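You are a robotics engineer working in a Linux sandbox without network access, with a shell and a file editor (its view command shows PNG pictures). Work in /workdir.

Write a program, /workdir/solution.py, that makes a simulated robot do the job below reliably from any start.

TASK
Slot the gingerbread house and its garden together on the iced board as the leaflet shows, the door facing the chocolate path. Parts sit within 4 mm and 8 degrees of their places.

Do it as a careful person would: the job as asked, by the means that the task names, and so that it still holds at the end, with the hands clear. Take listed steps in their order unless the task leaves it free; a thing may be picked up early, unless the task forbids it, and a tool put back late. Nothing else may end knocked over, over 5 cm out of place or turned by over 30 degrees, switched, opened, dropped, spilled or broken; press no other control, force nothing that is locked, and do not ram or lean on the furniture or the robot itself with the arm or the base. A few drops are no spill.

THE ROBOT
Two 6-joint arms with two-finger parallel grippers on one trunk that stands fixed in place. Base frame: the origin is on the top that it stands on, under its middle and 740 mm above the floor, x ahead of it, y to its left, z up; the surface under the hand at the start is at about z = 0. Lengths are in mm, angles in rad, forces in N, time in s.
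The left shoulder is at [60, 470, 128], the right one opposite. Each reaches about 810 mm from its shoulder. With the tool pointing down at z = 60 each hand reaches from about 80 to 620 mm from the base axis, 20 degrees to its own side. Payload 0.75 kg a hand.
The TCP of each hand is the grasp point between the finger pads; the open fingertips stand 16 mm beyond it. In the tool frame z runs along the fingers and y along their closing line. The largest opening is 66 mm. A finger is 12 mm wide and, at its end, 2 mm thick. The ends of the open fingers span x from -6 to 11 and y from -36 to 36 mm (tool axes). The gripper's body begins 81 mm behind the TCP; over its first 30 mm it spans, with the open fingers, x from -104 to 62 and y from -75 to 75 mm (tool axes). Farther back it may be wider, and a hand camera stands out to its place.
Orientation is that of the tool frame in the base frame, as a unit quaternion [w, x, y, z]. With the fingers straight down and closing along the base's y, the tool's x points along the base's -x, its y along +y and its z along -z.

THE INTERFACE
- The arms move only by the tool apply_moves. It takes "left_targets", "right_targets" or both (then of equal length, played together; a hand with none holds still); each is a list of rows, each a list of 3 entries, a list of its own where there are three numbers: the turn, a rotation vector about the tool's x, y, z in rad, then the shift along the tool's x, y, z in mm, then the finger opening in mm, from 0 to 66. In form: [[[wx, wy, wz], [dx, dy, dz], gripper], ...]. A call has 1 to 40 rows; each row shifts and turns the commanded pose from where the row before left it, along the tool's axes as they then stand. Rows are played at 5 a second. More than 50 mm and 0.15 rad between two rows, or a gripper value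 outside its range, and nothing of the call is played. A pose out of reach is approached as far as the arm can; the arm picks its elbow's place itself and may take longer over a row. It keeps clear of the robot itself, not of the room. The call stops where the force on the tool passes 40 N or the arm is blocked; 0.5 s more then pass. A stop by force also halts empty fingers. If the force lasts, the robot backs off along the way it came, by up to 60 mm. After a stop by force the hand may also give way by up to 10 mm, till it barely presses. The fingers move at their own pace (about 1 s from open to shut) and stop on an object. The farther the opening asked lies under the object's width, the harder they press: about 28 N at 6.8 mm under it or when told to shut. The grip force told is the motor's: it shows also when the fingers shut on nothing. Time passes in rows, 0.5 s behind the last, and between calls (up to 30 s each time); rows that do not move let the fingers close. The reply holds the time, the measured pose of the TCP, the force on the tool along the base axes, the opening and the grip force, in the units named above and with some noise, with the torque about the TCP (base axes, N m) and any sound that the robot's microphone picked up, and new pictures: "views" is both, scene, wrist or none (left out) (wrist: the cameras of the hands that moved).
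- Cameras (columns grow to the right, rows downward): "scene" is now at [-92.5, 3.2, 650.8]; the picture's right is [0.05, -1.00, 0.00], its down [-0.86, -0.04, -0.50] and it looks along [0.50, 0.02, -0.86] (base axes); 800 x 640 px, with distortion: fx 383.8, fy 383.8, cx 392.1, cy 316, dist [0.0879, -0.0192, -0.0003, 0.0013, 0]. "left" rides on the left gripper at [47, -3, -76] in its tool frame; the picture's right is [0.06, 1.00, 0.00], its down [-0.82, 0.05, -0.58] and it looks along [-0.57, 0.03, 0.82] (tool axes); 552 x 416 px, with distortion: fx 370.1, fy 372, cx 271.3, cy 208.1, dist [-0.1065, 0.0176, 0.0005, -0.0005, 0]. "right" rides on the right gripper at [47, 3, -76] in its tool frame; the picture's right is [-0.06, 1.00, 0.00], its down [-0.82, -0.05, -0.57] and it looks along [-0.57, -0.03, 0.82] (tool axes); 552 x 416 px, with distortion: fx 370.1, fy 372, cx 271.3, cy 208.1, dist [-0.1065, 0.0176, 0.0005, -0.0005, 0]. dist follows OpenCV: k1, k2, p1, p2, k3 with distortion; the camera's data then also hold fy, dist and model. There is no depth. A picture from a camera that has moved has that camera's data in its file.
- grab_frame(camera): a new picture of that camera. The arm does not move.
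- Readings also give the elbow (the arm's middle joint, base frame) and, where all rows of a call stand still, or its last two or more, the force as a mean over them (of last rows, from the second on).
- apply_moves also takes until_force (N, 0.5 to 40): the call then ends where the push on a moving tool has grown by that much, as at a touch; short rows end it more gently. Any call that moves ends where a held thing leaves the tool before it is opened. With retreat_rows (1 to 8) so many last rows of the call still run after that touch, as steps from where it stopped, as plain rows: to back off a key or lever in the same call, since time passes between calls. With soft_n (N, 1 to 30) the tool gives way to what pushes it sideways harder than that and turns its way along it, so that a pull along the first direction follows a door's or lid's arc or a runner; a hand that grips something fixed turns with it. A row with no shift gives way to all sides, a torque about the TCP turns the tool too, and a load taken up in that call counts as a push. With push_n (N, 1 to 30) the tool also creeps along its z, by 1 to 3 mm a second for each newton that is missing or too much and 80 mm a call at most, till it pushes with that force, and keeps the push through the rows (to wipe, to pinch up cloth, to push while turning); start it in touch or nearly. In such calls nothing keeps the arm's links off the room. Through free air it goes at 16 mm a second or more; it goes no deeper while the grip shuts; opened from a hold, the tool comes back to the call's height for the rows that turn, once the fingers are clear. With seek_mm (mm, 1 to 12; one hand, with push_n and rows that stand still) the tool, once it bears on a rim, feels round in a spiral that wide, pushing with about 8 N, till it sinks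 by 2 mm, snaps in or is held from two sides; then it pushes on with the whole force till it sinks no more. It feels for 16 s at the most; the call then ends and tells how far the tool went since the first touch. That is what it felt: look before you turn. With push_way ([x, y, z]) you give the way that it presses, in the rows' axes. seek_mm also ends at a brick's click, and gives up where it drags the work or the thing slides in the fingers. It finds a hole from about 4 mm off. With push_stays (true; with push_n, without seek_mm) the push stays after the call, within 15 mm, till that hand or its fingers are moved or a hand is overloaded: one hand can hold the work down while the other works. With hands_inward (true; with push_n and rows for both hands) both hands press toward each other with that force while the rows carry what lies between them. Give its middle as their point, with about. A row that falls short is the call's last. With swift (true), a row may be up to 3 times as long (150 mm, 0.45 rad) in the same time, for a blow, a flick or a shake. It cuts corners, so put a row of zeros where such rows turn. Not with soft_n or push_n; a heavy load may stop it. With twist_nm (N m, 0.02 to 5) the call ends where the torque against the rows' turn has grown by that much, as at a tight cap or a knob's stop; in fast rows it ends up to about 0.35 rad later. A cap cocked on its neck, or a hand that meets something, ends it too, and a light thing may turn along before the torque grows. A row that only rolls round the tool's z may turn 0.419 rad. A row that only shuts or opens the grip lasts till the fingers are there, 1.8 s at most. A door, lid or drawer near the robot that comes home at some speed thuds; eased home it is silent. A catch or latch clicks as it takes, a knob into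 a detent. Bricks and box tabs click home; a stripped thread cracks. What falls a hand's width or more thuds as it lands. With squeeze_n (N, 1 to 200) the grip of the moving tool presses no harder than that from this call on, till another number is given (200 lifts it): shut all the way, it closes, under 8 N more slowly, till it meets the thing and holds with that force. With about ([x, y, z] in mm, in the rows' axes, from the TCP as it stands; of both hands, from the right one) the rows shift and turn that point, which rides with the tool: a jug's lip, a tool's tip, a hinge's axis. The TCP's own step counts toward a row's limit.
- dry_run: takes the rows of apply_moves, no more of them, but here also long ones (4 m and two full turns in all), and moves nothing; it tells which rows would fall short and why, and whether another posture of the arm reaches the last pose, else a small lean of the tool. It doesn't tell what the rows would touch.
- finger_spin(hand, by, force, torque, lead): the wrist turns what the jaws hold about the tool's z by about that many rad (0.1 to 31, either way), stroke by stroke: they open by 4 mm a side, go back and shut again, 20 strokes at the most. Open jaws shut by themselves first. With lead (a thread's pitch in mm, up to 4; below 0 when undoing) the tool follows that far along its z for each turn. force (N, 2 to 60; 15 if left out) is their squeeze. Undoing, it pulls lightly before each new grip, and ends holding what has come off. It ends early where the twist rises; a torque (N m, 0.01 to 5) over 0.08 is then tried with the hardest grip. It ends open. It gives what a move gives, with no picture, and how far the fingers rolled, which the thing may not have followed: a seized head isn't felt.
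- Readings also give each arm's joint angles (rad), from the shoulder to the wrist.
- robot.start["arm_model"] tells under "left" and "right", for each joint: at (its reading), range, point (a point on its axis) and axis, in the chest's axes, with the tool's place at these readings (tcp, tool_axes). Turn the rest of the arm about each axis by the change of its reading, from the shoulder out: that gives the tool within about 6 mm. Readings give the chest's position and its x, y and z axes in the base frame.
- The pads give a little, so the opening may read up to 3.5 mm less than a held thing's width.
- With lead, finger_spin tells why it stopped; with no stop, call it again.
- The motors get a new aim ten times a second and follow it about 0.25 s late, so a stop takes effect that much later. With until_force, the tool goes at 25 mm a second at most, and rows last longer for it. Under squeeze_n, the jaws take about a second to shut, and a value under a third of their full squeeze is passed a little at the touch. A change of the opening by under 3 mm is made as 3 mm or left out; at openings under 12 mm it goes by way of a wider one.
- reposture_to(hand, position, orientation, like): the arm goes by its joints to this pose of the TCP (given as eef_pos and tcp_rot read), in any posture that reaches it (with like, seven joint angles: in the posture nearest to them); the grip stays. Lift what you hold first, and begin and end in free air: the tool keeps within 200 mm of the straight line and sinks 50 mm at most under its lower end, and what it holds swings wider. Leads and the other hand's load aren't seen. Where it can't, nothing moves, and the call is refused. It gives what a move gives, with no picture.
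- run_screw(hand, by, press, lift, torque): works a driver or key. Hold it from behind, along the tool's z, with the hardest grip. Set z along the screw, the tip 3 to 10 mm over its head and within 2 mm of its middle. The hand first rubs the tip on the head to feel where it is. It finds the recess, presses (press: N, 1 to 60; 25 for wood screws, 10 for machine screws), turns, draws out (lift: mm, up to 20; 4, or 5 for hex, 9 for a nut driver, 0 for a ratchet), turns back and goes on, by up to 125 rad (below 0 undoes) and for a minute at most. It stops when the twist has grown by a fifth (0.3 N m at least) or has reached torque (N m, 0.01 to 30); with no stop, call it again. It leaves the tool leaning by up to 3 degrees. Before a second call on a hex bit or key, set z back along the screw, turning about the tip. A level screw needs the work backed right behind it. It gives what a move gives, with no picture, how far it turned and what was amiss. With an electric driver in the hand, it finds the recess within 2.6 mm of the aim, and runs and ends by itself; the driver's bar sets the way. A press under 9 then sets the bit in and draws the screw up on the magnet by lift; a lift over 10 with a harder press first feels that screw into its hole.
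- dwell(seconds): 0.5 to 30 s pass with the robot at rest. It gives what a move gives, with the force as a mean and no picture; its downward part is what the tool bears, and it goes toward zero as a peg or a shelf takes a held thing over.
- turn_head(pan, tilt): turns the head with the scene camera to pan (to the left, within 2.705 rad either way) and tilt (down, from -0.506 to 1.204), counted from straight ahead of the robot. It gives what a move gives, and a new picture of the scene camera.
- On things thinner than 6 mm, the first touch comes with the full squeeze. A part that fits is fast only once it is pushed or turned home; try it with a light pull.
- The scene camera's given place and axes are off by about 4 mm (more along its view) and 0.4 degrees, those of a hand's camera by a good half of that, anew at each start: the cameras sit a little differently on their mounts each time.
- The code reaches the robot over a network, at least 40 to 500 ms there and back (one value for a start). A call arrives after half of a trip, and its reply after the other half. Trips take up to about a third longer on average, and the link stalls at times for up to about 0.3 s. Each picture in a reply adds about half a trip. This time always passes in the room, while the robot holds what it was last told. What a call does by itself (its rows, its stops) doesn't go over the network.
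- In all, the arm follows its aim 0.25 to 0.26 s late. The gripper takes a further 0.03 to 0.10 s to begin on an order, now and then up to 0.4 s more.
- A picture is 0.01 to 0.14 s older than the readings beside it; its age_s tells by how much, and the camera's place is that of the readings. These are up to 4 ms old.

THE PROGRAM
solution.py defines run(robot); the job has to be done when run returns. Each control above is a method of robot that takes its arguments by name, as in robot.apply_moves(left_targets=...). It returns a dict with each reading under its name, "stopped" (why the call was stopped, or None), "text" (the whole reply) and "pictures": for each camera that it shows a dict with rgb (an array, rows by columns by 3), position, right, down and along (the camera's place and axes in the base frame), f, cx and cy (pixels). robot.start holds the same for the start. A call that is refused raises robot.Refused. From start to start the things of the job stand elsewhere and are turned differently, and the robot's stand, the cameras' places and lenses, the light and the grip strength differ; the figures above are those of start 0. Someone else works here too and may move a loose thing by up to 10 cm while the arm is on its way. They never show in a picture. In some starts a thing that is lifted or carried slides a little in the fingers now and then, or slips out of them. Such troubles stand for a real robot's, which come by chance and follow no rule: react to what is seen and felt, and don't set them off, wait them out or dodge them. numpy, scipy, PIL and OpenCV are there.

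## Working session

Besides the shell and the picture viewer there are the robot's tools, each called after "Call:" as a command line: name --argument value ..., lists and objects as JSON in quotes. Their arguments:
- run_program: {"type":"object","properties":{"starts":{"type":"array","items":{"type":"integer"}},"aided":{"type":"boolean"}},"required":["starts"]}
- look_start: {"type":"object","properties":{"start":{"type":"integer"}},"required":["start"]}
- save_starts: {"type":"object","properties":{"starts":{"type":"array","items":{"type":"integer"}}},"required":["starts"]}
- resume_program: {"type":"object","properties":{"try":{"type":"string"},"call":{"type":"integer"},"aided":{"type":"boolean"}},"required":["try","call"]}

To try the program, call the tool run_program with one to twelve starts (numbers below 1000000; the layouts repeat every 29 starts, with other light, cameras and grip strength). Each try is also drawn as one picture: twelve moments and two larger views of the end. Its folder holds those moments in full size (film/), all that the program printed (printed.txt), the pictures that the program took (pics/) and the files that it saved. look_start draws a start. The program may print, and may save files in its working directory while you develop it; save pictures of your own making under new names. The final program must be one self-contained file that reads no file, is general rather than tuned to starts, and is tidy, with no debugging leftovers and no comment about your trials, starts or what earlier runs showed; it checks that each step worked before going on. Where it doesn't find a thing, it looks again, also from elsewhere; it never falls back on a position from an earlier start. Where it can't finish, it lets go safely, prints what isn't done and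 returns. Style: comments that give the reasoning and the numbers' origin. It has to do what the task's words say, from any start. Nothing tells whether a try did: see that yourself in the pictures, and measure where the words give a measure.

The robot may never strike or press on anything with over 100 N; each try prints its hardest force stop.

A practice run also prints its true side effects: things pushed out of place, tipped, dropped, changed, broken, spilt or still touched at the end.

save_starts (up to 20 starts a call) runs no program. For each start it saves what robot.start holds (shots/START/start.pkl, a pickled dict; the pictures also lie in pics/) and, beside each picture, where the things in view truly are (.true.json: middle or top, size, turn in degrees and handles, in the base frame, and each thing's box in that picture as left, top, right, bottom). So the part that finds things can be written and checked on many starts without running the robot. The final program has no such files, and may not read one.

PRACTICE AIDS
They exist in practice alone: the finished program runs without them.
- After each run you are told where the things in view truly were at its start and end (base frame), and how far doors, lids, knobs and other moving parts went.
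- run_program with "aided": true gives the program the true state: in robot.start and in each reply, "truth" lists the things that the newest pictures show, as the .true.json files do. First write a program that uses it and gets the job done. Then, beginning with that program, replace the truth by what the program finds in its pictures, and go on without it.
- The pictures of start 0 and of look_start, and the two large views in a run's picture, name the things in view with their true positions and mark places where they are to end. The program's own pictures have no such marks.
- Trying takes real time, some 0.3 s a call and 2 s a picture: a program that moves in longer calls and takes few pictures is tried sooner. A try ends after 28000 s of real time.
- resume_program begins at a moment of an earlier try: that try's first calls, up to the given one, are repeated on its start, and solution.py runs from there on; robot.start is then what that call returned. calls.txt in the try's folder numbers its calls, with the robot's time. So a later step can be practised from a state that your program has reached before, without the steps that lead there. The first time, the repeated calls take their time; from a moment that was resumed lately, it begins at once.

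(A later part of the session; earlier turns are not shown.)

```bash
cd /workdir; cat src/40_room.py; cat dev/lib.py
```

```text
# --------------------------------------------------------------------------- the room

class Kind:
    """What is known of one sort of part: its shape, how it can rest, and where it can be pinched.
    A pinch is a point, the line along which the fingers close, the width there and a cost."""

    def __init__(self, shape, faces=(), pinches=(), rests=(np.eye(4), FLAT), twin_sides=True, red_spot=None):
        self.shape, self.rests = shape, rests
        self.spot, self.colour = (shape.middle(), BROWN) if red_spot is None else (np.array(red_spot), RED)
        self.turns = spin(Z, [0, 180] if twin_sides else [0])
        self.pinches = [((x, 0, z), Y, 8.0, 0.0) for x, z in faces] + list(pinches)


def both_sides(*points):
    return [(sense * x, z) for x, z in points for sense in (-1, 1)]


def across(x, z, width):
    """A pinch on the rim, for a part that lies flat. It holds less surely than one on the faces."""
    return (x, 0, z), X, width, 1.5


GABLE_GRIPS = dict(faces=[(0, 98), (0, 85)] + both_sides((22, 84), (42, 66), (52, 50), (28, 12)),
                   pinches=[across(-57.3, 28, 15.4), across(57.3, 28, 15.4)])
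KINDS = {
    "wall": Kind(wall_shape(), [(0, 74), (0, 60), (0, 16)] + both_sides((20, 72), (45, 30)),
                 [across(-53.3, 60, 17.4), across(53.3, 60, 17.4)]),
    "door gable": Kind(gable_shape(True), **GABLE_GRIPS),
    "window gable": Kind(gable_shape(False), **GABLE_GRIPS),
    "roof panel": Kind(roof_shape(), rests=[np.eye(4), spin(Y, 155), spin(Y, -158)], twin_sides=False,
                       pinches=[((50, 0, 17), rot(Z, angle * DEG) @ X, 20, 0) for angle in range(0, 180, 30)]
                       + [((x, y, 4), Z, 8, 3) for x, y in ((16, 0), (76, 0), (46, -55), (46, 55))]),
    "chimney": Kind(chimney_shape(), rests=[np.eye(4), FLAT, spin(Y, 90), spin(X, 180)],
                    pinches=[((0, 0, z), way, width, 0) for z in (30, 22) for way, width in ((Y, 28), (X, 38))]),
    "tree": Kind(tree_shape(), [(0, 72), (0, 54), (0, 32), (0, 11)], [across(0, 10, 24)]),
    "man": Kind(man_shape(), [(0, 78), (0, 58), (0, 42), (0, 10)], [across(0, 46, 24.6), across(0, 79, 24.6)]),
    "snowman": Kind(snowman_shape(), [(0, 78), (0, 62), (0, 36), (0, 12)], [across(0, 34, 41.6), across(0, 62, 29.6)]),
    "lollipop": Kind(lollipop_shape(), red_spot=(0, 0, 58),
                     rests=[spin(X, lean) @ spin(Z, roll) for lean in range(40, 125, 16) for roll in range(0, 180, 30)],
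                     pinches=[((0, 0, 60), Y, 9, 0), ((0, 0, 58), X, 30, 0.7), ((0, 0, 33), X, 6.5, 0.7),
                              ((0, 0, 33), Y, 6.5, 0.7), ((0, 0, 14), X, 6.5, 1.5), ((0, 0, 14), Y, 6.5, 1.5)]),
    "fence": Kind(fence_shape(), [(0, 33), (0, 12)] + both_sides((20, 30)), [((0, 0, 25), Z, 50, 1.5)]),
}

# The kit comes packed: which part stands in which slot (x, y) of the rack and the tray.
RACK_SLOTS = [("wall", 0, -100), ("wall", 0, -50), ("door gable", 0, 0), ("window gable", 0, 50),
              ("snowman", 120, -100), ("man", 120, -50), ("tree", 120, 0), ("tree", 120, 50)]
TRAY_SLOTS = [("fence", 0, 0), ("fence", 0, 50)]
TRAY_HOLES = [(-32, -57), (20, -57)]
SLOT_FLOOR = 8.0
LOOSE = ["roof panel", "roof panel", "chimney", "lollipop", "lollipop"]
TABLE = (60, 620, -560, 560)        # the part of the table that the hands can work on
FOUND = 0.42                        # support from which a thing counts as seen; plain wood gives 0.1 to 0.3


class Part(Thing):
    def __init__(self, name, T=np.eye(4), parent=None):
        super().__init__(name, KINDS[name].shape, T, parent)
        self.kind, self.place, self.known = KINDS[name], None, False


class Room:
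    """Where everything is thought to be."""

    def __init__(self):
        self.board, self.leaflet = Thing("board", board_shape()), Thing("leaflet", leaflet_shape())
        self.rack = Thing("rack", stand_shape(-78, 163, -131, 76))
        self.tray = Thing("tray", stand_shape(-57, 198, -161, 71))
        self.fittings = []
        self.parts = [Part(name, level(x, y, SLOT_FLOOR), stand) for stand, slots in
                      ((self.rack, RACK_SLOTS), (self.tray, TRAY_SLOTS)) for name, x, y in slots]
        self.parts += [Part(name) for name in LOOSE]

    def things(self, *without):
        return [thing for thing in self.fittings + [p for p in self.parts if p.known] if thing not in without]

    def relief(self, without):
        """A function for the height of what lies under points: a stand, the board, a flat part or the table."""
        xs, ys = np.arange(TABLE[0] - 90, TABLE[1] + 90, 2), np.arange(TABLE[2] - 90, TABLE[3] + 90, 2)
        heights = np.zeros((len(xs), len(ys)))
        for thing in self.things(without, self.leaflet):
            points = apply(thing.T, thing.shape.skin)
            if points[:, 2].max() < 50:
                top = np.median(points[points[:, 2] > np.median(points[:, 2]) - 0.1, 2])
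                cover = np.zeros(heights.shape, np.uint8)
                cv2.fillConvexPoly(cover, cv2.convexHull(np.int32((points[:, 1::-1] - (ys[0], xs[0])) / 2)), 1)
                heights = np.maximum(heights, cv2.erode(cover, np.ones((5, 5))) * top)
        limit = np.array(heights.shape) - 1
        return lambda at: heights[tuple(np.moveaxis(np.clip((at[..., :2] - (xs[0], ys[0])) / 2, 0, limit).astype(int), -1, 0))]

    def suspects(self, view):
        """Patches of biscuit brown or sweet red that nothing known accounts for, largest first: points 15 mm over the table."""
        patches = view.discounting(self.things()).patches([BROWN, RED])
        _, _, sizes, middles = cv2.connectedComponentsWithStats(cv2.morphologyEx(patches, cv2.MORPH_CLOSE, np.ones((3, 3))))
        rays = np.column_stack([(middles - view.centre) / view.focal, np.ones(len(middles))]) @ view.T[:3, :3].T
        depths = (15 - view.T[2, 3]) / np.minimum(rays[:, 2], -1e-3)
        points, areas = view.T[:3, 3] + rays * depths[:, None], sizes[:, cv2.CC_STAT_AREA] * (depths / view.focal[0]) ** 2
        # A sweet on a wall covers some 40 square mm, a lollipop's disc 250 to 700.
        keep = (areas > 130) & (points[:, :2] > TABLE[::2]).all(1) & (points[:, :2] < TABLE[1::2]).all(1)
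        keep &= ~hidden(points - 30 * X, view.T[:3, 3], self.leaflet.solids(), 0)
        keep[0] = False
        return points[keep][np.argsort(-areas[keep])]

    def find_fittings(self, view):
        """Finds the board, the leaflet and the two stands with what is packed in them, if not yet known."""
        for thing, step, yaws in ((self.board, 9, np.arange(0, 360, 5)), (self.leaflet, 8, np.arange(-120, -59, 3)),
                                  (self.rack, 5, np.arange(-150, -29, 4)), (self.tray, 4, np.arange(-150, -29, 4))):
            if thing in self.fittings:
                continue
            packed = [part for part in self.parts if part.parent is thing]
            group, fresh = Thing(thing.name, joined([thing] + packed, thing.T)), view.discounting(self.things())
            spots = grid(np.arange(TABLE[0], TABLE[1] + 60, step), np.arange(*TABLE[2:], step), [0])
            if packed:
                spots = spots[fresh.near_patch(spots + 30 * Z, BROWN, 20)]
            poses = (shift(spots)[:, None] @ spin(Z, yaws)).reshape(-1, 4, 4)
            score = hunt(fresh, group, self.things(), poses, (4, 4, 1), (0.2, 0.2, 2), 8)
            print(thing.name, round(score, 2))
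            if score > 0.3:
                thing.T = level(*group.T[:2, 3], 0, turn_of(group.T)[2] / DEG)
                self.fittings.append(thing)
                for part in packed:
                    part.known = True
        return len(self.fittings) == 4

    def find_part(self, view, part, near, radius):
        """Seeks a part within radius of near, in any way that it can have come to rest, and tells its score."""
        view, ground, kind = view.discounting(self.things(part)), self.relief(part), part.kind
        spots = grid(*2 * [np.arange(-radius, radius, 4)], [0]) + (*near[:2], 0)
        spots = spots[np.any([view.near_patch(spots + h * Z, kind.colour, 10) for h in (5, 20, 40, 65)], 0)]
        poses = [self.tray.T @ level(x, y, SLOT_FLOOR) @ spin(Z, np.arange(0, 180, 15))
                 for x, y in TRAY_HOLES if part.name == "lollipop"]
        for turned in (spin(Z, np.arange(0, 360, 9))[:, None] @ np.array(kind.rests) @ shift(-kind.spot)).reshape(-1, 4, 4):
            feet = spots[:, None] + apply(turned, part.shape.skin[::1 + len(part.shape.skin) // 30])
            settled = spots + Z * (ground(feet) - feet[..., 2]).max(1)[:, None]
            poses.append(shift(settled) @ turned)
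        poses = np.concatenate(poses)
        poses = poses[view.near_patch(apply(poses, kind.spot), kind.colour, 10)]
        return hunt(view, part, self.things(part), poses, 2.5, 6, 6)


import sys,pickle,glob,time,json
sys.path.insert(0,'/workdir/dev')
for f in sorted(glob.glob('/workdir/src/[1-8]*.py')): exec(compile(open(f).read(),f,'exec'))
np.set_printoptions(suppress=True,linewidth=200,precision=2)
def overlay(view,things,others=None,s=2,crop=None,robot=False):
    im=cv2.resize(view.rgb,None,fx=s,fy=s,interpolation=cv2.INTER_CUBIC)
    for t in things:
        m=view.visible_marks(t,others if others is not None else things)
        if not len(m): continue
        uv,n,_=view.edges(m,t.T);off,cl=view.match(m,uv,n,2)
        for p,o,c in zip(uv,off,cl):
            col=(0,255,0) if c>0 and abs(o)<.8 else (255,255,0) if c>0 else (255,0,255)
            cv2.circle(im,tuple(np.round(((p+.5)*s-.5)*8).astype(int)),8,col,-1,cv2.LINE_AA,3)
    if robot:
        g=grid(np.arange(0,view.size[0],6),np.arange(0,view.size[1],6));P=np.c_[(g-view.centre)/view.focal,np.ones(len(g))]*900
        for p in g[hidden(P,np.zeros(3),view.robot,1.5)]: cv2.circle(im,tuple((p*s).astype(int)),1,(0,160,255),-1)
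    if crop is not None:
        c=view.pixels(apply(inverse(view.T),crop[0]))*s;w,h=crop[1:]
        im=cv2.getRectSubPix(im,(w,h),(float(round(c[0]))+.5*(w%2==0),float(round(c[1]))+.5*(h%2==0)))
    return im
def montage(ims,n,path='/workdir/tmp/m.png'):
    h=max(i.shape[0] for i in ims);w=max(i.shape[1] for i in ims)
    ims=[cv2.copyMakeBorder(i,0,h-i.shape[0],0,w-i.shape[1],0) for i in ims]
    ims+=[ims[0]*0]*(-len(ims)%n)
    cv2.imwrite(path,np.vstack([np.hstack(ims[i:i+n]) for i in range(0,len(ims),n)])[...,::-1])
def label(im,t):
    im=im.copy();cv2.putText(im,t,(4,16),0,.5,(0,0,0),3);cv2.putText(im,t,(4,16),0,.5,(255,255,0),1);return im
def logview(l):
    side=l['side'];p=l['o']['pictures'][side];o=l['o']
    rs=hand_solids(l['T'],o[side+'_finger_gap'])
    rs=hand_solids(l['Tc']@inverse(camera_pose(p))@read_tool(o,side),o[side+'_finger_gap'])
    if l.get('holder') is not None: rs+=hand_solids(l['holder'],o[('left' if side=='right' else 'right')+'_finger_gap'])
    return View(p,l['Tc'].copy(),rs)
def truth_of(o):
    t=o['truth'];return t['things'] if isinstance(t,dict) else t
```

```bash
cd /workdir; cat dev/xc.py; cat dev/xl.py; cat dev/t4.py; cat dev/t5.py; ls runs/016_start21 runs/016_start21/pics | head -40
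```

```text
"exploration helpers: calibration on the board, friction-aware servo"
from an1 import *
def qest(o,s):
    q=q6(o,s);p,R,J=fk(s,q,True)
    e=np.r_[(o[s+'_eef_pos']-p)/0.06,Rot.from_matrix(q2R(o[s+'_tcp_rot'])@R.T).as_rotvec()/0.0006,np.zeros(6)]
    return q+np.linalg.lstsq(np.vstack([J[:3]/0.06,J[3:]/0.0006,np.eye(6)/0.0008]),e,rcond=None)[0]
def FK(s,q): p,R=fk(s,q);return T_(R,p)
def IK(s,T): return ik(s,T[:3,3],T[:3,:3])
def calibrate(obs,B0):
    "obs: (side,q,X,T board in camera)"
    def f(x):
        B=B0@ex(np.r_[x[24:26],0,0,0,x[26]/1000]);r=[]
        for s,q,X,T in obs:
            k=0 if s=='left' else 12
            Tc=FK(s,q+x[k:k+6]/1000)@ex(x[k+6:k+12]*[1,1,1,.001,.001,.001])@X
            d=inv(B)@Tc@T;c=ap(inv(T),np.array([0,0,180.]))
            r.append(np.r_[ap(d,c)-c,lg(d)[3:]*200]/0.25)
        return np.r_[np.ravel(r),x/np.r_[np.tile([20,15,15,45,45,45,2,2,2,4,4,4],2),5,5,30]]
    s=least_squares(f,np.zeros(27));x=s.x
    print('calib',x.round(1),s.fun[:-27].std())
    return x,B0@ex(np.r_[x[24:26],0,0,0,x[26]/1000])
class CArm(Arm):
    def __init__(s,robot,side):
        super().__init__(robot,side);s.off=np.zeros(6);s.o=robot.start
        s.X=inv(T_(s.R,s.p))@camT(robot.start['pictures'][side])
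    def play(s,*a,**k):
        o=super().play(*a,**k);s.o=o;s.q=qest(o,s.side)
        if o['stopped']: s.p,s.R=s.pm,s.Rm
        LOG[-1].update(T=s.T(),Tc=s.T()@s.X)
        return o
    def T(s): return FK(s.side,s.q+s.off)
    def to(s,T,**k):
        q=IK(s.side,T)
        return s.go(*fk(s.side,q-s.off),**k)
    def servo(s,T,n=4,**k):
        qd=IK(s.side,T)-s.off
        for i in range(n):
            e=qd-s.q;u=ik(s.side,s.p,s.R)-s.q
            d=lg(inv(T)@s.T())
            if np.linalg.norm(d[:2])<0.7 and abs(d[2])<1.5 and np.linalg.norm(d[3:])<0.01: break
            up=np.array([3,12,2,3,5,3])*.001;dn=-np.array([3,16,5,3,4,3])*.001
            u=np.where(e>0.0015,np.maximum(u,up),np.where(e<-0.0015,np.minimum(u,dn),u))
            s.play([fk(s.side,qd+u)]*2,tag='servo')
        print('servo',i,lg(inv(T)@s.T()).round(3))
def truth(o):
    t=o['truth'];return t['things'] if isinstance(t,dict) else t
def setup(robot):
    LOG.append(dict(tag='start',o=robot.start,side=None))
    b=[t for t in truth(robot.start) if t['name'].startswith('iced')][0];B=T_(Rz(b['yaw']),[*b['centre'][:2],0])
    A={s:CArm(robot,s) for s in('left','right')}
    home={'left':[300,380,260],'right':[300,-400,260]}
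    for s in A: A[s].go(home[s],DOWN)
    obs=[]
    for s,sg in (('left',1),('right',-1)):
        a=A[s];a.go([290,sg*160,200],DOWN);os_=[]
        for yaw,tilt,az,dist in ((-20,0,0,230),(-140,0,0,230),(-80,25,-60,250),(40,28,-110,220),(40,30,-30,200)):
            R=Rz(az*sg)@Ry(-tilt)@Rz(-az*sg)@Rz(yaw*sg)@DOWN
            o=a.look([b['centre'][0]-30,b['centre'][1]+(sg*40-10),26],R,dist,tag='cal')
            if o: os_.append((o,a.q))
        fing=fingmask([o['pictures'][s] for o,q in os_])
        for o,q in os_:
            p=o['pictures'][s];c=camT(p);best=None
            for y in (-4,-2,0,2,4):
                T,n,e=fitcam(p,inv(T_(np.eye(3),c[:3,3])@T_(Rz(y))@T_(c[:3,:3]))@B,P,N,fing,(30,20,12,6,3,2))
                if best is None or n/(e+0.2)>best[1]/(best[2]+0.2): best=T,n,e
            print(s,best[1:])
            if best[1]>80 and best[2]<0.35: obs.append((s,q,a.X,best[0]))
        a.go([290,sg*160,200],DOWN);a.go(home[s],DOWN)
    x,B=calibrate(obs,B)
    for s,k in (('left',0),('right',12)):
        A[s].off=x[k:k+6]/1000;A[s].X=ex(x[k+6:k+12]*[1,1,1,.001,.001,.001])@A[s].X
    print('board',B[:3,3],np.degrees(lg(B)[5]))
    return A['left'],A['right'],B
def viewT(a,target,R,dist,ang=22):
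    ray=np.array([-np.sin(np.radians(ang)),0,np.cos(np.radians(ang))])
    return T_(R,np.array(target)-R@(np.array([47,0,-76])+dist*ray))
import numpy as np, os, sys, pickle, time
from scipy.spatial.transform import Rotation as Rot
from kin import *
np.set_printoptions(suppress=True,linewidth=200)
def q2R(q): return Rot.from_quat([q[1],q[2],q[3],q[0]]).as_matrix()
DOWN=np.diag([-1.,1,-1])
def Rz(d): return Rot.from_euler('z',d,degrees=True).as_matrix()
def Ry(d): return Rot.from_euler('y',d,degrees=True).as_matrix()
def Rx(d): return Rot.from_euler('x',d,degrees=True).as_matrix()
LOG=[]
def save(): pickle.dump(LOG,open('log.pkl','wb'))
class Arm:
    def __init__(s,robot,side):
        s.r=robot;s.side=side
        s.p=np.array(robot.start[side+'_eef_pos']);s.R=q2R(robot.start[side+'_tcp_rot']);s.g=66
    def play(s,poses,views='none',tag='',**k):
        rows=[]
        for p,R in poses:
            rows.append([Rot.from_matrix(s.R.T@R).as_rotvec().tolist(),(s.R.T@(p-s.p)).tolist(),s.g]);s.p,s.R=p,R
        while len(rows)>40:
            s.r.apply_moves(**{s.side+'_targets':rows[:38]});rows=rows[38:]
        o=s.r.apply_moves(**{s.side+'_targets':rows},views=views,**k)
        pm=np.array(o[s.side+'_eef_pos']);Rm=q2R(o[s.side+'_tcp_rot']);s.pm=pm;s.Rm=Rm
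        print(len(LOG),tag,s.side,'t',o['t'],'cmd',p.round(1),'err',(pm-p).round(1),np.degrees(Rot.from_matrix(Rm@R.T).as_rotvec()).round(1),o['stopped'],o[s.side+'_ft_force'],o[s.side+'_finger_gap'])
        LOG.append(dict(side=s.side,p=p,R=R,o=o,tag=tag))
        return o
    def go(s,p,R,g=None,step=30,still=1,joint=True,**k):
        if g is not None:s.g=g
        p=np.array(p,float)
        if not ok(s.side,p,R): print('UNREACHABLE',k.get('tag'),p,ik(s.side,p,R)); return None
        q0=ik(s.side,s.p,s.R);q1=ik(s.side,p,R)
        n=int(max(1,np.ceil(np.linalg.norm(p-s.p)/step)))
        while True:
            if joint: P=[fk(s.side,q0+(q1-q0)*i/n) for i in range(n+1)]
            else:
                w=Rot.from_matrix(s.R.T@R).as_rotvec()
                P=[(s.p+(p-s.p)*i/n,s.R@Rot.from_rotvec(w*i/n).as_matrix()) for i in range(n+1)]
            if all(np.linalg.norm(a[0]-b[0])<=step*1.2 and Rot.from_matrix(a[1].T@b[1]).magnitude()<0.14 for a,b in zip(P,P[1:])): break
            n+=1
        return s.play(P[1:]+[P[-1]]*still,**k)
    def look(s,target,R,dist,tag='',ang=22):
        "put target on a ray in the upper middle of the picture, dist from the camera"
        ray=np.array([-np.sin(np.radians(ang)),0,np.cos(np.radians(ang))])
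        pt=np.array([47,0,-76])+dist*ray
        return s.go(np.array(target)-R@pt,R,views='wrist',tag=tag)
from lib import *
ims=[]
for n,idx in (('21',(25,)),('7',(25,)),('15',(26,27,28,29,31,33,34,35))):
    K=pickle.load(open(f'runs/012_start{n}/log.pkl','rb'));s=K[19]['o'];tr=truth_of(K[0]['o'])
    p=s['pictures']['scene'];rs=sum([arm_solids(a,read_joints(s,a),66) for a in('left','right')],[])
    v=View(p,camera_pose(p),rs);room=Room();room.find_fittings(v)
    for t in tr:
        if 'lolli' not in t['name']: continue
        part=room.parts[-1]
        for i in idx:
            w=logview(K[i])
            if not w.sees(np.array([t['centre']],float),[],30)[0]: continue
            t0=time.time();sc=room.find_part(w,part,np.array(t['centre'])+3,44)
            print(n,i,round(sc,2),(part.middle()-t['centre']).round(),t['tilt'],round(np.arccos(part.T[2,2])/DEG),'%.1fs'%(time.time()-t0))
            ims.append(label(overlay(w,[part],room.things(),s=2,crop=(np.array(t['centre']),300,300)),'%s %d %.2f'%(n,i,sc)))
montage(ims,5)
from lib import *
from scipy.ndimage import map_coordinates
K=pickle.load(open(f'runs/012_start15/log.pkl','rb'));K2=pickle.load(open(f'runs/012_start21/log.pkl','rb'));K3=pickle.load(open(f'runs/012_start7/log.pkl','rb'))
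sh=KINDS['lollipop'].shape;sh.marks=sh.marks[sh.marks['colour']!=WHITE]
ims=[]
for K,idx,T in ((K,(26,29),shift((411,-124,4.5))@spin(Z,-96)@spin(X,-90)@shift((0,0,-36.5))),(K,(28,29),shift((474,-191,9))@spin(Z,-50)@spin(X,-80)@spin(Z,30)@shift((0,0,-36.5))),(K,(28,29),shift((474,-191,9))@spin(Z,-50)@spin(X,-80)@spin(Z,-30)@shift((0,0,-36.5))),(K2,(25,),level(310,-222,8,-90)),(K3,(25,),level(310,-169,8,-90))):
    vs=[logview(K[i]) for i in idx];p=Part('lollipop',T)
    s=locate(vs,p,[],Doubt(p,shift(p.middle()),4,10 if len(idx)>1 else 3));v=vs[0]
    sg=np.sign(apply(inverse(p.T),v.T[:3,3])[1])
    g=grid(np.arange(16,-16,-.1),np.arange(-16,16,.1));P=np.c_[-sg*g[:,1],np.full(len(g),sg*4.6),58+g[:,0]]
    uv=v.pixels(apply(inverse(v.T)@p.T,P)).reshape(320,320,2).astype(np.float32);im=cv2.remap(v.rgb,uv,None,cv2.INTER_CUBIC)
    G=im[...,1].astype(float);best=[]
    r=np.arange(3,12,.1)
    for k in np.r_[np.arange(-40,-20,.5),np.arange(20,40,.5)]:
        for ph in range(0,120,3):
            for dx,dy in grid([-5,0,5],[-5,0,5]):
                a=(ph+k*(r-8)+np.array([[0],[120],[240]]))*DEG
                best.append((G[(160+dy-10*r*np.sin(a)).astype(int),(160+dx+10*r*np.cos(a)).astype(int)].mean(),k,ph,dx,dy))
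    print(round(s,2),sg,np.array(max(best)),p.T[:3,1]);ims.append(im)
montage(ims,5)
runs/016_start21:
calls.txt
film
film.png
log.pkl
pics
printed.txt
solution.py

runs/016_start21/pics:
000_left.json
000_left.png
000_right.json
000_right.png
000_scene.json
000_scene.png
```

View /workdir/start0/pics/000_scene.png

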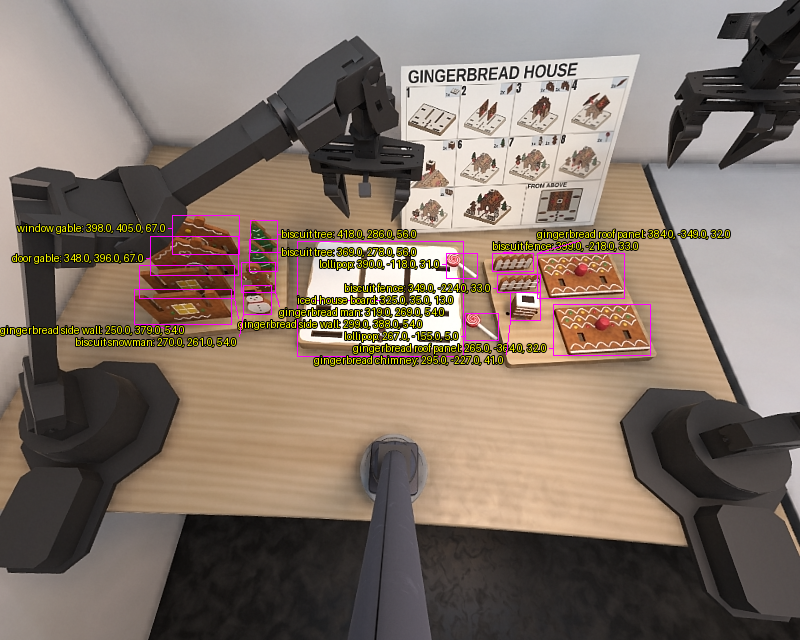

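```bash
cd /workdir; for r in 011 013 014 015 016; do echo == $r; cat runs/${r}_start21/solution.py; done | head -220; head -c 2500 runs/016_start21/printed.txt
```

```text
== 011
import sys; sys.path.insert(0,'/workdir/dev')
from xc import *
def run(robot):
    try: main(robot)
    finally: save()
def main(robot):
    L,R,B=setup(robot)
    th=truth(robot.start)
    b=[t for t in th if t['name'].startswith('iced')][0]
    d=B[:3,3]-[*b['centre'][:2],0]
    def show(a,b,name,sg,dz=45,dist=175):
        S=T_(DOWN,[280,sg*130,230])
        a.to(S,views='wrist',tag='held_'+name)
        for yaw,tilt in ((90,58),(125,75)):
            b.to(viewT(b,[280,sg*130,230-dz],Rz(sg*yaw)@Ry(-tilt)@DOWN,dist,28),views='wrist',tag='face_'+name)
            LOG[-1]['holder']=FK(a.side,qest(b.o,a.side)+a.off)
    def pick(a,t,dz,g,turn=0):
        Rg=Rz(t['yaw']+turn)@DOWN;c=np.array([*t['centre'][:2],t['foot_top_z'][1]-dz])+d
        if not ok(a.side,c,Rg): Rg=Rz(180)@Rg
        a.to(T_(Rg,[*c[:2],230]),g=g);a.to(T_(Rg,c+[0,0,40]));a.servo(T_(Rg,c+[0,0,40]));a.to(T_(Rg,c),joint=False,step=10);a.servo(T_(Rg,c))
        o=a.go(a.p,a.R,g=0,still=8,views='wrist',tag='grasp_'+t['name'],squeeze_n=6)
        a.to(T_(Rg,c+[0,0,30]),joint=False,step=8);a.to(T_(Rg,[*c[:2],255]),joint=False)
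    def stairs(a,t,sg,k):
        a.to(T_(DOWN,[200,sg*130,230]));a.to(T_(DOWN,[130+k*8,sg*150,t['size'][2]+25]))
        for n in (9,12,15,18,21,24,200):
            o=a.go(a.p,a.R,g=0,still=5,squeeze_n=n,tag='sq')
            h=[x for x in o['text'].split('\n') if 'heard' in x]
            print('SQ',t['name'],n,o[a.side+'_finger_force'],o[a.side+'_finger_gap'],h)
            if h: break
        o=a.go(a.p,a.R,g=50,still=6);print('SQ drop',[x for x in o['text'].split('\n') if 'heard' in x])
        a.to(T_(DOWN,[200,sg*130,230]))
    def named(n): return [t for t in th if t['name'].endswith(n)]
    R.to(T_(Rz(90)@Ry(-58)@DOWN,[280,-120,230]))
    L.to(T_(Rz(-90)@DOWN,[280,200,230]))
    for k,t in enumerate([named('tree')[0],named('snowman')[0],named(' man')[0]]):
        pick(L,t,10,28);L.to(T_(DOWN,[280,200,255]))
        show(L,R,t['name'].split()[-1],1,dz=35,dist=150)
        R.to(T_(Rz(90)@Ry(-58)@DOWN,[280,-120,230]))
        stairs(L,t,1,k)
    L.to(T_(Rz(-90)@Ry(-58)@DOWN,[280,120,230]))
    R.to(T_(Rz(90)@DOWN,[280,-200,230]))
    for k,(t,dz,g) in enumerate([(named('fence')[0],4,28),(named('lollipop')[0],8,28),(named('chimney')[0],6,55),(named('panel')[0],0,40)]):
        pick(R,t,dz,g);R.to(T_(DOWN,[280,-200,255]))
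        show(R,L,t['name'].split()[-1],-1,dz=20,dist=140 if k<3 else 200)
        L.to(T_(Rz(-90)@Ry(-58)@DOWN,[280,120,230]))
        stairs(R,t,-1,k)
== 013
import itertools

import cv2
import numpy as np
from scipy.optimize import least_squares
from scipy.spatial.transform import Rotation

X, Y, Z = np.eye(3)
DEG = np.pi / 180


class Trouble(Exception):
    """A step did not work; the caller looks again and plans anew."""


# --------------------------------------------------------------------------- geometry

def rot(axis, angle):
    return cv2.Rodrigues(np.asarray(axis, float) * angle)[0]


def pose(rotation=np.eye(3), position=(0, 0, 0)):
    T = np.eye(4)
    T[:3, :3], T[:3, 3] = rotation, position
    return T


def shift(position):
    return pose(position=position)


def level(x, y, z=0, yaw=0):
    """An upright pose; yaw is in degrees."""
    return pose(rot(Z, yaw * DEG), (x, y, z))


def inverse(T):
    return pose(T[:3, :3].T, -T[:3, :3].T @ T[:3, 3])


def apply(T, points):
    return points @ T[:3, :3].T + T[:3, 3]


def unit(v):
    return v / (np.linalg.norm(v, axis=-1, keepdims=True) + 1e-12)


def turn_of(R):
    return Rotation.from_matrix(R[:3, :3]).as_rotvec()


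def tool_axes(pointing, camera_side):
    """The tool's orientation with z along pointing and x (the camera's side) toward camera_side."""
    z = unit(np.asarray(pointing, float))
    y = unit(np.cross(z, camera_side))
    return np.column_stack([np.cross(y, z), y, z])


def displaced(T, step, pivot):
    """T after a shift step[:3] and a turn step[3:] about pivot, all in its parent's axes."""
    R = rot(step[3:], 1)
    return pose(R, pivot + step[:3] - R @ pivot) @ T


# --------------------------------------------------------------------------- kinematics
# The figures are those of robot.start["arm_model"]. Joint angles are kept in the right
# arm's sense for both arms: waist, shoulder, elbow, forearm roll, wrist pitch, wrist roll.

SHOULDER = {"left": np.array([60., 470, 128]), "right": np.array([60., -470, 128])}
JOINT_SIGN = {"left": np.array([-1, 1, 1, -1, 1, -1]), "right": np.ones(6)}
UPPER_ARM, FOREARM, HAND = np.array([59.55, 0, 300]), 300., 200.
# Well inside the joints' ranges, and away from a straight elbow (0.2), a straight wrist
# (0) and a hand folded onto its own base, where the robot's own solver would differ.
JOINT_LOW = np.array([-1.9, -0.8, 0.5, -2.85, 0.3, -2.9])
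JOINT_HIGH = np.array([1.9, 1.1, 2.75, 2.85, 2.1, 2.9])


def chain(side, q):
    """The tool's pose, and a point on and the direction of each joint's axis."""
    R1 = rot(Z, q[0])
    R3 = R1 @ rot(Y, q[1] + q[2])
    R4 = R3 @ rot(Z, q[3])
    R6 = R4 @ rot(Y, q[4]) @ rot(Z, q[5])
    base = SHOULDER[side]
    elbow = base + R1 @ rot(Y, q[1]) @ UPPER_ARM
    wrist = elbow + FOREARM * R3[:, 2]
    return (pose(R6, wrist + HAND * R6[:, 2]), np.array([base, base, elbow, wrist, wrist, wrist]),
            np.array([Z, R1[:, 1], R1[:, 1], R3[:, 2], R4[:, 1], R6[:, 2]]))


def forward(side, q):
    return chain(side, q)[0]


def jacobian(side, q):
    T, points, axes = chain(side, q)
    return np.vstack([np.cross(axes, T[:3, 3] - points).T, axes.T])


def solve_joints(side, T):
    """The elbow-up joint angles for a tool pose, or None if it is too far."""
    d = T[:3, 3] - HAND * T[:3, 2] - SHOULDER[side]
    upper, crook = np.linalg.norm(UPPER_ARM), np.arctan2(UPPER_ARM[0], UPPER_ARM[2])
    cosine = (d @ d - upper ** 2 - FOREARM ** 2) / (2 * upper * FOREARM)
    if abs(cosine) > 1:
        return None
    bend = np.arccos(cosine)
    waist, elbow = np.arctan2(d[1], d[0]), bend + crook
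    shoulder = (np.arctan2(np.hypot(d[0], d[1]), d[2]) - crook
                - np.arctan2(FOREARM * np.sin(bend), upper + FOREARM * cosine))
    M = (rot(Z, waist) @ rot(Y, shoulder + elbow)).T @ T[:3, :3]
    return np.array([waist, shoulder, elbow, np.arctan2(M[1, 2], M[0, 2]),
                     np.arccos(np.clip(M[2, 2], -1, 1)), np.arctan2(M[2, 1], -M[2, 0])])


def reach(side, T, slack=0.0):
    """As solve_joints, but None outside the joint ranges that are used here."""
    q = solve_joints(side, T)
    if q is None or (q < JOINT_LOW - slack).any() or (q > JOINT_HIGH + slack).any():
        return None
    return q


def read_tool(reply, side):
    w, x, y, z = reply[side + "_tcp_rot"]
    return pose(Rotation.from_quat([x, y, z, w]).as_matrix(), reply[side + "_eef_pos"])


def read_joints(reply, side):
    """The motors' angles. Each reading is rounded, so angles and tool pose are blended by their steps."""
    q = np.delete(reply[side + "_joint angles"], 2) * JOINT_SIGN[side]
    told, T = read_tool(reply, side), forward(side, q)
    weight = 1 / np.repeat([0.06, 0.0006, 0.0008], [3, 3, 6])
    gap = np.r_[told[:3, 3] - T[:3, 3], turn_of(told[:3, :3] @ T[:3, :3].T), np.zeros(6)]
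    rows = np.vstack([jacobian(side, q), np.eye(6)])
    return q + np.linalg.lstsq(rows * weight[:, None], gap * weight, rcond=None)[0]
np.set_printoptions(suppress=True,linewidth=200,precision=1)
class A:
    def __init__(s,robot,side):
        s.r=robot;s.side=side;s.cmd=read_tool(robot.start,side);s.q=read_joints(robot.start,side)
        s.edge=np.array([[-1],[1]])*np.array([3,15,7,3,4,3])*1e-3
    def play(s,qs):
        rows=[]
        for q in qs:
            T=forward(s.side,q);d=inverse(s.cmd)@T;rows.append([turn_of(d).tolist(),d[:3,3].tolist(),66]);s.cmd=T
        o=s.r.apply_moves(**{s.side+'_targets':rows});s.q=read_joints(o,s.side);s.u=qs[-1];s.o=o
    def sync(s,q):
        T=forward(s.side,q);x,y,z,w=Rotation.from_matrix(T[:3,:3]).as_quat()
        o=s.r.reposture_to(hand=s.side,position=T[:3,3].tolist(),orientation=[w,x,y,z],like=np.insert(q*JOINT_SIGN[s.side],2,0).tolist())
        s.cmd=T;s.q=read_joints(o,s.side);print('sync',o['t'],(q-s.q)*1000,[l for l in o['text'].split('\n') if not l.startswith(('left_','right_','chest','head','t:'))])
    def go(s,T):
        q0=solve_joints(s.side,s.cmd);q1=solve_joints(s.side,T)
        n=int(max(np.abs(q1-q0).sum()/0.1,4))
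        f=np.linspace(0,1,n+1)[1:];f=f-np.sin(2*np.pi*f)/(2*np.pi)*0.4
        s.play([q0+(q1-q0)*k for k in f])
    def nudge(s,T,far=False):
        qd=solve_joints(s.side,T);d=qd-s.q;q0=s.q
        lever=np.linalg.norm(jacobian(s.side,s.q)[:3],axis=0)+80
        sg=np.sign(d)*(np.abs(d)*lever>0.3)
        lag=np.where(sg>0,s.edge[1],np.where(sg<0,s.edge[0],s.edge.mean(0)))
        n=int(np.ceil(np.linalg.norm(T[:3,3]-forward(s.side,s.q)[:3,3])/4))
        s.play([q0+lag+d*k/n for k in range(1,n+1)]+[qd+lag])
        seen=s.u-s.q
        for j in np.nonzero(sg)[0]:
            k=int(sg[j]>0)
            if far: s.edge[:,j]+=seen[j]-s.edge[k,j]
            else: s.edge[k,j]=seen[j]
        E=forward(s.side,s.q);print(s.side[0],'sg',sg.astype(int),'lag',seen*1000,'err',E[:3,3]-T[:3,3],turn_of(E[:3,:3]@T[:3,:3].T)*1000,'foot',(apply(E,80*Z)-apply(T,80*Z))[:2])
def run(robot):
    for side,sg in (('left',1),('right',-1)):
        a=A(robot,side);a.sync(a.q)
sync 0.8 [ 0.5 -5.3 -0.  -1.7  0.1  0. ] []
```

```bash
cd /workdir; python3 - <<'E'
import json
for n in range(29):
    t=json.load(open(f'shots/{n}/pics/000_scene.true.json'))['things']
    s=''
    for x in t:
        nm=x['name']
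        if any(k in nm for k in('iced','lolli','chim','roof')): s+=' %s(%d,%d,%d|%s|%s)'%(nm.split()[-1][:4],*x['centre'],x.get('yaw'),x.get('tilt'))
    print(n,len(t),s)
print(json.dumps(json.load(open('shots/0/pics/000_scene.true.json')))[:1500])
E
```

```text
0 16  boar(325,35,13|-90.0|0) pane(265,-364,32|7.0|0) loll(267,-155,5|137.0|90) pane(384,-349,32|7.0|0) loll(390,-118,31|138.0|90) chim(295,-227,41|-94.0|0)
1 16  boar(343,42,13|-92.0|0) pane(265,-325,32|0.0|0) loll(463,-172,5|32.0|90) pane(385,-325,32|0.0|0) loll(310,-222,45|-90.0|0) chim(229,-188,41|16.0|0)
2 16  boar(325,37,13|-89.0|0) pane(265,-325,32|0.0|0) loll(454,-167,5|19.0|90) pane(385,-325,32|0.0|0) loll(484,-205,5|-32.0|90) chim(245,-195,41|-90.0|0)
3 16  boar(347,32,13|83.0|0) pane(268,-385,32|3.0|0) loll(305,-227,45|-87.0|0) pane(415,-404,32|178.0|0) loll(308,-280,45|-87.0|0) chim(256,-228,41|-77.0|0)
4 16  boar(329,42,13|-89.0|0) pane(267,-322,32|4.0|0) loll(463,-125,5|146.0|90) pane(391,-359,32|3.0|0) loll(305,-216,45|-86.0|0) chim(259,-212,41|-37.0|0)
5 16  boar(334,46,13|-91.0|0) pane(265,-325,32|0.0|0) loll(326,-120,27|-39.0|81) pane(412,-375,32|162.0|0) loll(472,-221,5|-28.0|90) chim(216,-176,41|95.0|0)
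6 16  boar(325,35,13|-90.0|0) pane(270,-384,32|11.0|0) loll(243,-173,5|-30.0|90) pane(388,-362,32|11.0|0) loll(295,-275,45|-79.0|0) chim(286,-220,41|-75.0|0)
7 16  boar(315,-4,13|-1.0|0) pane(265,-325,32|0.0|0) loll(310,-169,45|-90.0|0) pane(385,-325,32|0.0|0) loll(268,-135,11|-119.0|78) chim(483,-150,19|9.0|90)
8 16  boar(276,38,13|-5.0|0) pane(265,-325,32|0.0|0) loll(310,-169,45|-90.0|0) pane(394,-343,32|2.0|0) loll(489,-209,5|-38.0|90) chim(272,-159,41|-102.0|0)
9 16  boar(329,41,13|-94.0|0) pane(265,-325,32|0.0|0) loll(461,-252,5|3.0|90) pane(401,-369,32|-23.0|0) loll(324,-131,5|106.0|90) chim(459,-171,23|-94.0|0)
10 16  boar(303,45,13|-92.0|0) pane(223,-383,32|13.0|0) loll(269,-121,5|93.0|90) pane(340,-356,32|13.0|0) loll(244,-273,45|-77.0|0) chim(386,-207,23|123.0|0)
11 16  boar(320,45,13|-86.0|0) pane(265,-325,32|0.0|0) loll(284,-133,5|106.0|90) pane(385,-325,32|0.0|0) loll(467,-259,5|6.0|90) chim(489,-132,19|-138.0|90)
12 16  boar(356,29,13|-90.0|0) pane(264,-323,32|0.0|0) loll(308,-166,45|-90.0|0) pane(422,-320,32|176.0|0) loll(491,-146,5|-20.0|90) chim(243,-193,41|-90.0|0)
13 16  boar(319,38,13|-87.0|0) pane(265,-325,32|0.0|0) loll(310,-169,45|-90.0|0) pane(385,-325,32|0.0|0) loll(310,-222,45|-90.0|0) chim(265,-154,41|-23.0|0)
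14 16  boar(272,21,13|177.0|0) pane(274,-381,32|17.0|0) loll(273,-219,45|-73.0|0) pane(389,-347,32|17.0|0) loll(288,-270,45|-73.0|0) chim(239,-237,41|11.0|0)
15 16  boar(315,57,13|178.0|0) pane(265,-325,32|0.0|0) loll(411,-124,5|84.0|90) pane(403,-330,32|-33.0|0) loll(474,-191,9|130.0|80) chim(247,-113,19|138.0|90)
16 16  boar(275,35,13|-90.0|0) pane(215,-325,32|0.0|0) loll(223,-116,31|-43.0|90) pane(335,-325,32|0.0|0) loll(444,-346,5|-58.0|90) chim(195,-195,41|-90.0|0)
17 16  boar(339,47,13|-92.0|0) pane(273,-389,32|11.0|0) loll(255,-120,20|-178.0|61) pane(391,-365,32|11.0|0) loll(297,-279,45|-79.0|0) chim(296,-223,41|32.0|0)
18 16  boar(260,46,13|-15.0|0) pane(265,-325,32|0.0|0) loll(310,-169,45|-90.0|0) pane(385,-325,32|0.0|0) loll(461,-246,5|164.0|90) chim(245,-195,41|-90.0|0)
19 16  boar(289,28,13|176.0|0) pane(265,-325,32|0.0|0) loll(463,-260,5|-18.0|90) pane(385,-325,32|0.0|0) loll(310,-222,45|-90.0|0) chim(255,-214,41|51.0|0)
20 16  boar(275,35,13|-90.0|0) pane(215,-325,32|0.0|0) loll(348,-112,31|152.0|90) pane(335,-325,32|0.0|0) loll(407,-155,5|38.0|90) chim(252,-199,41|-119.0|0)
21 16  boar(314,43,13|-89.0|0) pane(265,-325,32|0.0|0) loll(310,-169,45|-90.0|0) pane(385,-325,32|0.0|0) loll(310,-222,45|-90.0|0) chim(245,-195,41|-90.0|0)
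22 16  boar(310,42,13|-90.0|0) pane(215,-325,32|0.0|0) loll(424,-178,10|-134.0|79) pane(354,-337,32|98.0|0) loll(433,-230,9|133.0|82) chim(216,-185,41|-89.0|0)
23 16  boar(328,25,13|-90.0|0) pane(267,-324,32|2.0|0) loll(307,-167,45|-88.0|0) pane(387,-321,32|2.0|0) loll(308,-220,45|-88.0|0) chim(236,-169,41|136.0|0)
24 16  boar(330,44,13|-93.0|0) pane(264,-356,32|7.0|0) loll(277,-165,10|16.0|79) pane(401,-362,32|168.0|0) loll(297,-248,45|-83.0|0) chim(258,-248,41|-121.0|0)
25 16  boar(218,34,13|96.0|0) pane(215,-325,32|0.0|0) loll(434,-167,5|-51.0|90) pane(335,-325,32|0.0|0) loll(260,-222,45|-90.0|0) chim(216,-208,41|-146.0|0)
26 16  boar(333,41,13|-89.0|0) pane(265,-325,32|0.0|0) loll(472,-170,5|-38.0|90) pane(407,-304,32|99.0|0) loll(310,-222,45|-90.0|0) chim(245,-195,41|-90.0|0)
27 16  boar(291,39,13|-14.0|0) pane(265,-325,32|0.0|0) loll(324,-132,5|-107.0|90) pane(385,-325,32|0.0|0) loll(310,-222,45|-90.0|0) chim(238,-166,41|-177.0|0)
28 16  boar(323,21,13|-177.0|0) pane(264,-373,32|2.0|0) loll(464,-182,5|23.0|90) pane(384,-368,32|2.0|0) loll(471,-240,7|143.0|84) chim(218,-224,41|18.0|0)
{"time_s": 0.0, "things": [{"name": "iced house board", "centre": [325.0, 35.0, 13.0], "size": [300.0, 240.0, 26.0], "yaw": -90.0, "tilt": 0, "foot_top_z": [0.0, 26.0], "box": [297, 241, 463, 356]}, {"name": "gingerbread side wall", "centre": [299.0, 388.0, 54.0], "size": [124.0, 8.0, 92.0], "yaw": -80.0, "tilt": 0, "foot_top_z": [8.0, 100.0], "box": [139, 265, 234, 298]}, {"name": "door gable", "centre": [348.0, 396.0, 67.0], "size": [130.0, 8.0, 117.0], "yaw": -80.0, "tilt": 0, "foot_top_z": [8.0, 125.0], "box": [150, 236, 238, 275]}, {"name": "gingerbread roof panel", "centre": [265.0, -364.0, 32.0], "size": [92.0, 140.0, 28.0], "yaw": 7.0, "tilt": 0, "foot_top_z": [18.0, 46.0], "box":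 [553, 304, 650, 355]}, {"name": "biscuit tree", "centre": [418.0, 286.0, 56.0], "size": [52.0, 8.0, 95.0], "yaw": -80.0, "tilt": 0, "foot_top_z": [8.0, 103.0], "box": [250, 220, 277, 252]}, {"name": "biscuit fence", "centre": [399.0, -218.0, 33.0], "size": [72.0, 8.0, 50.0], "yaw": -83.0, "tilt": 0, "foot_top_z": [8.0, 58.0], "box": [492, 253, 533, 271]}, {"name": "lollipop", "centre": [267.0, -155.0, 5.0], "size": [30.0, 9.0, 73.0], "yaw": 137.0, "tilt": 90, "foot_top_z": [0.0, 9.0], "box": [465, 313, 498, 340]}, {"name": "gingerbread side wall", "centre": [250.0, 379.0, 54.0], "size": [124.0, 8.0, 92.0], "yaw": -80.0, "tilt": 0, "foot_top_z": [8.0, 100.0], "box": [134, 289, 231, 324]}, {"name": "window gable", "centre": [398.0, 405.0, 67.0], "size": [130.0, 8.0, 117.0], "yaw": -80.0, "tilt
```

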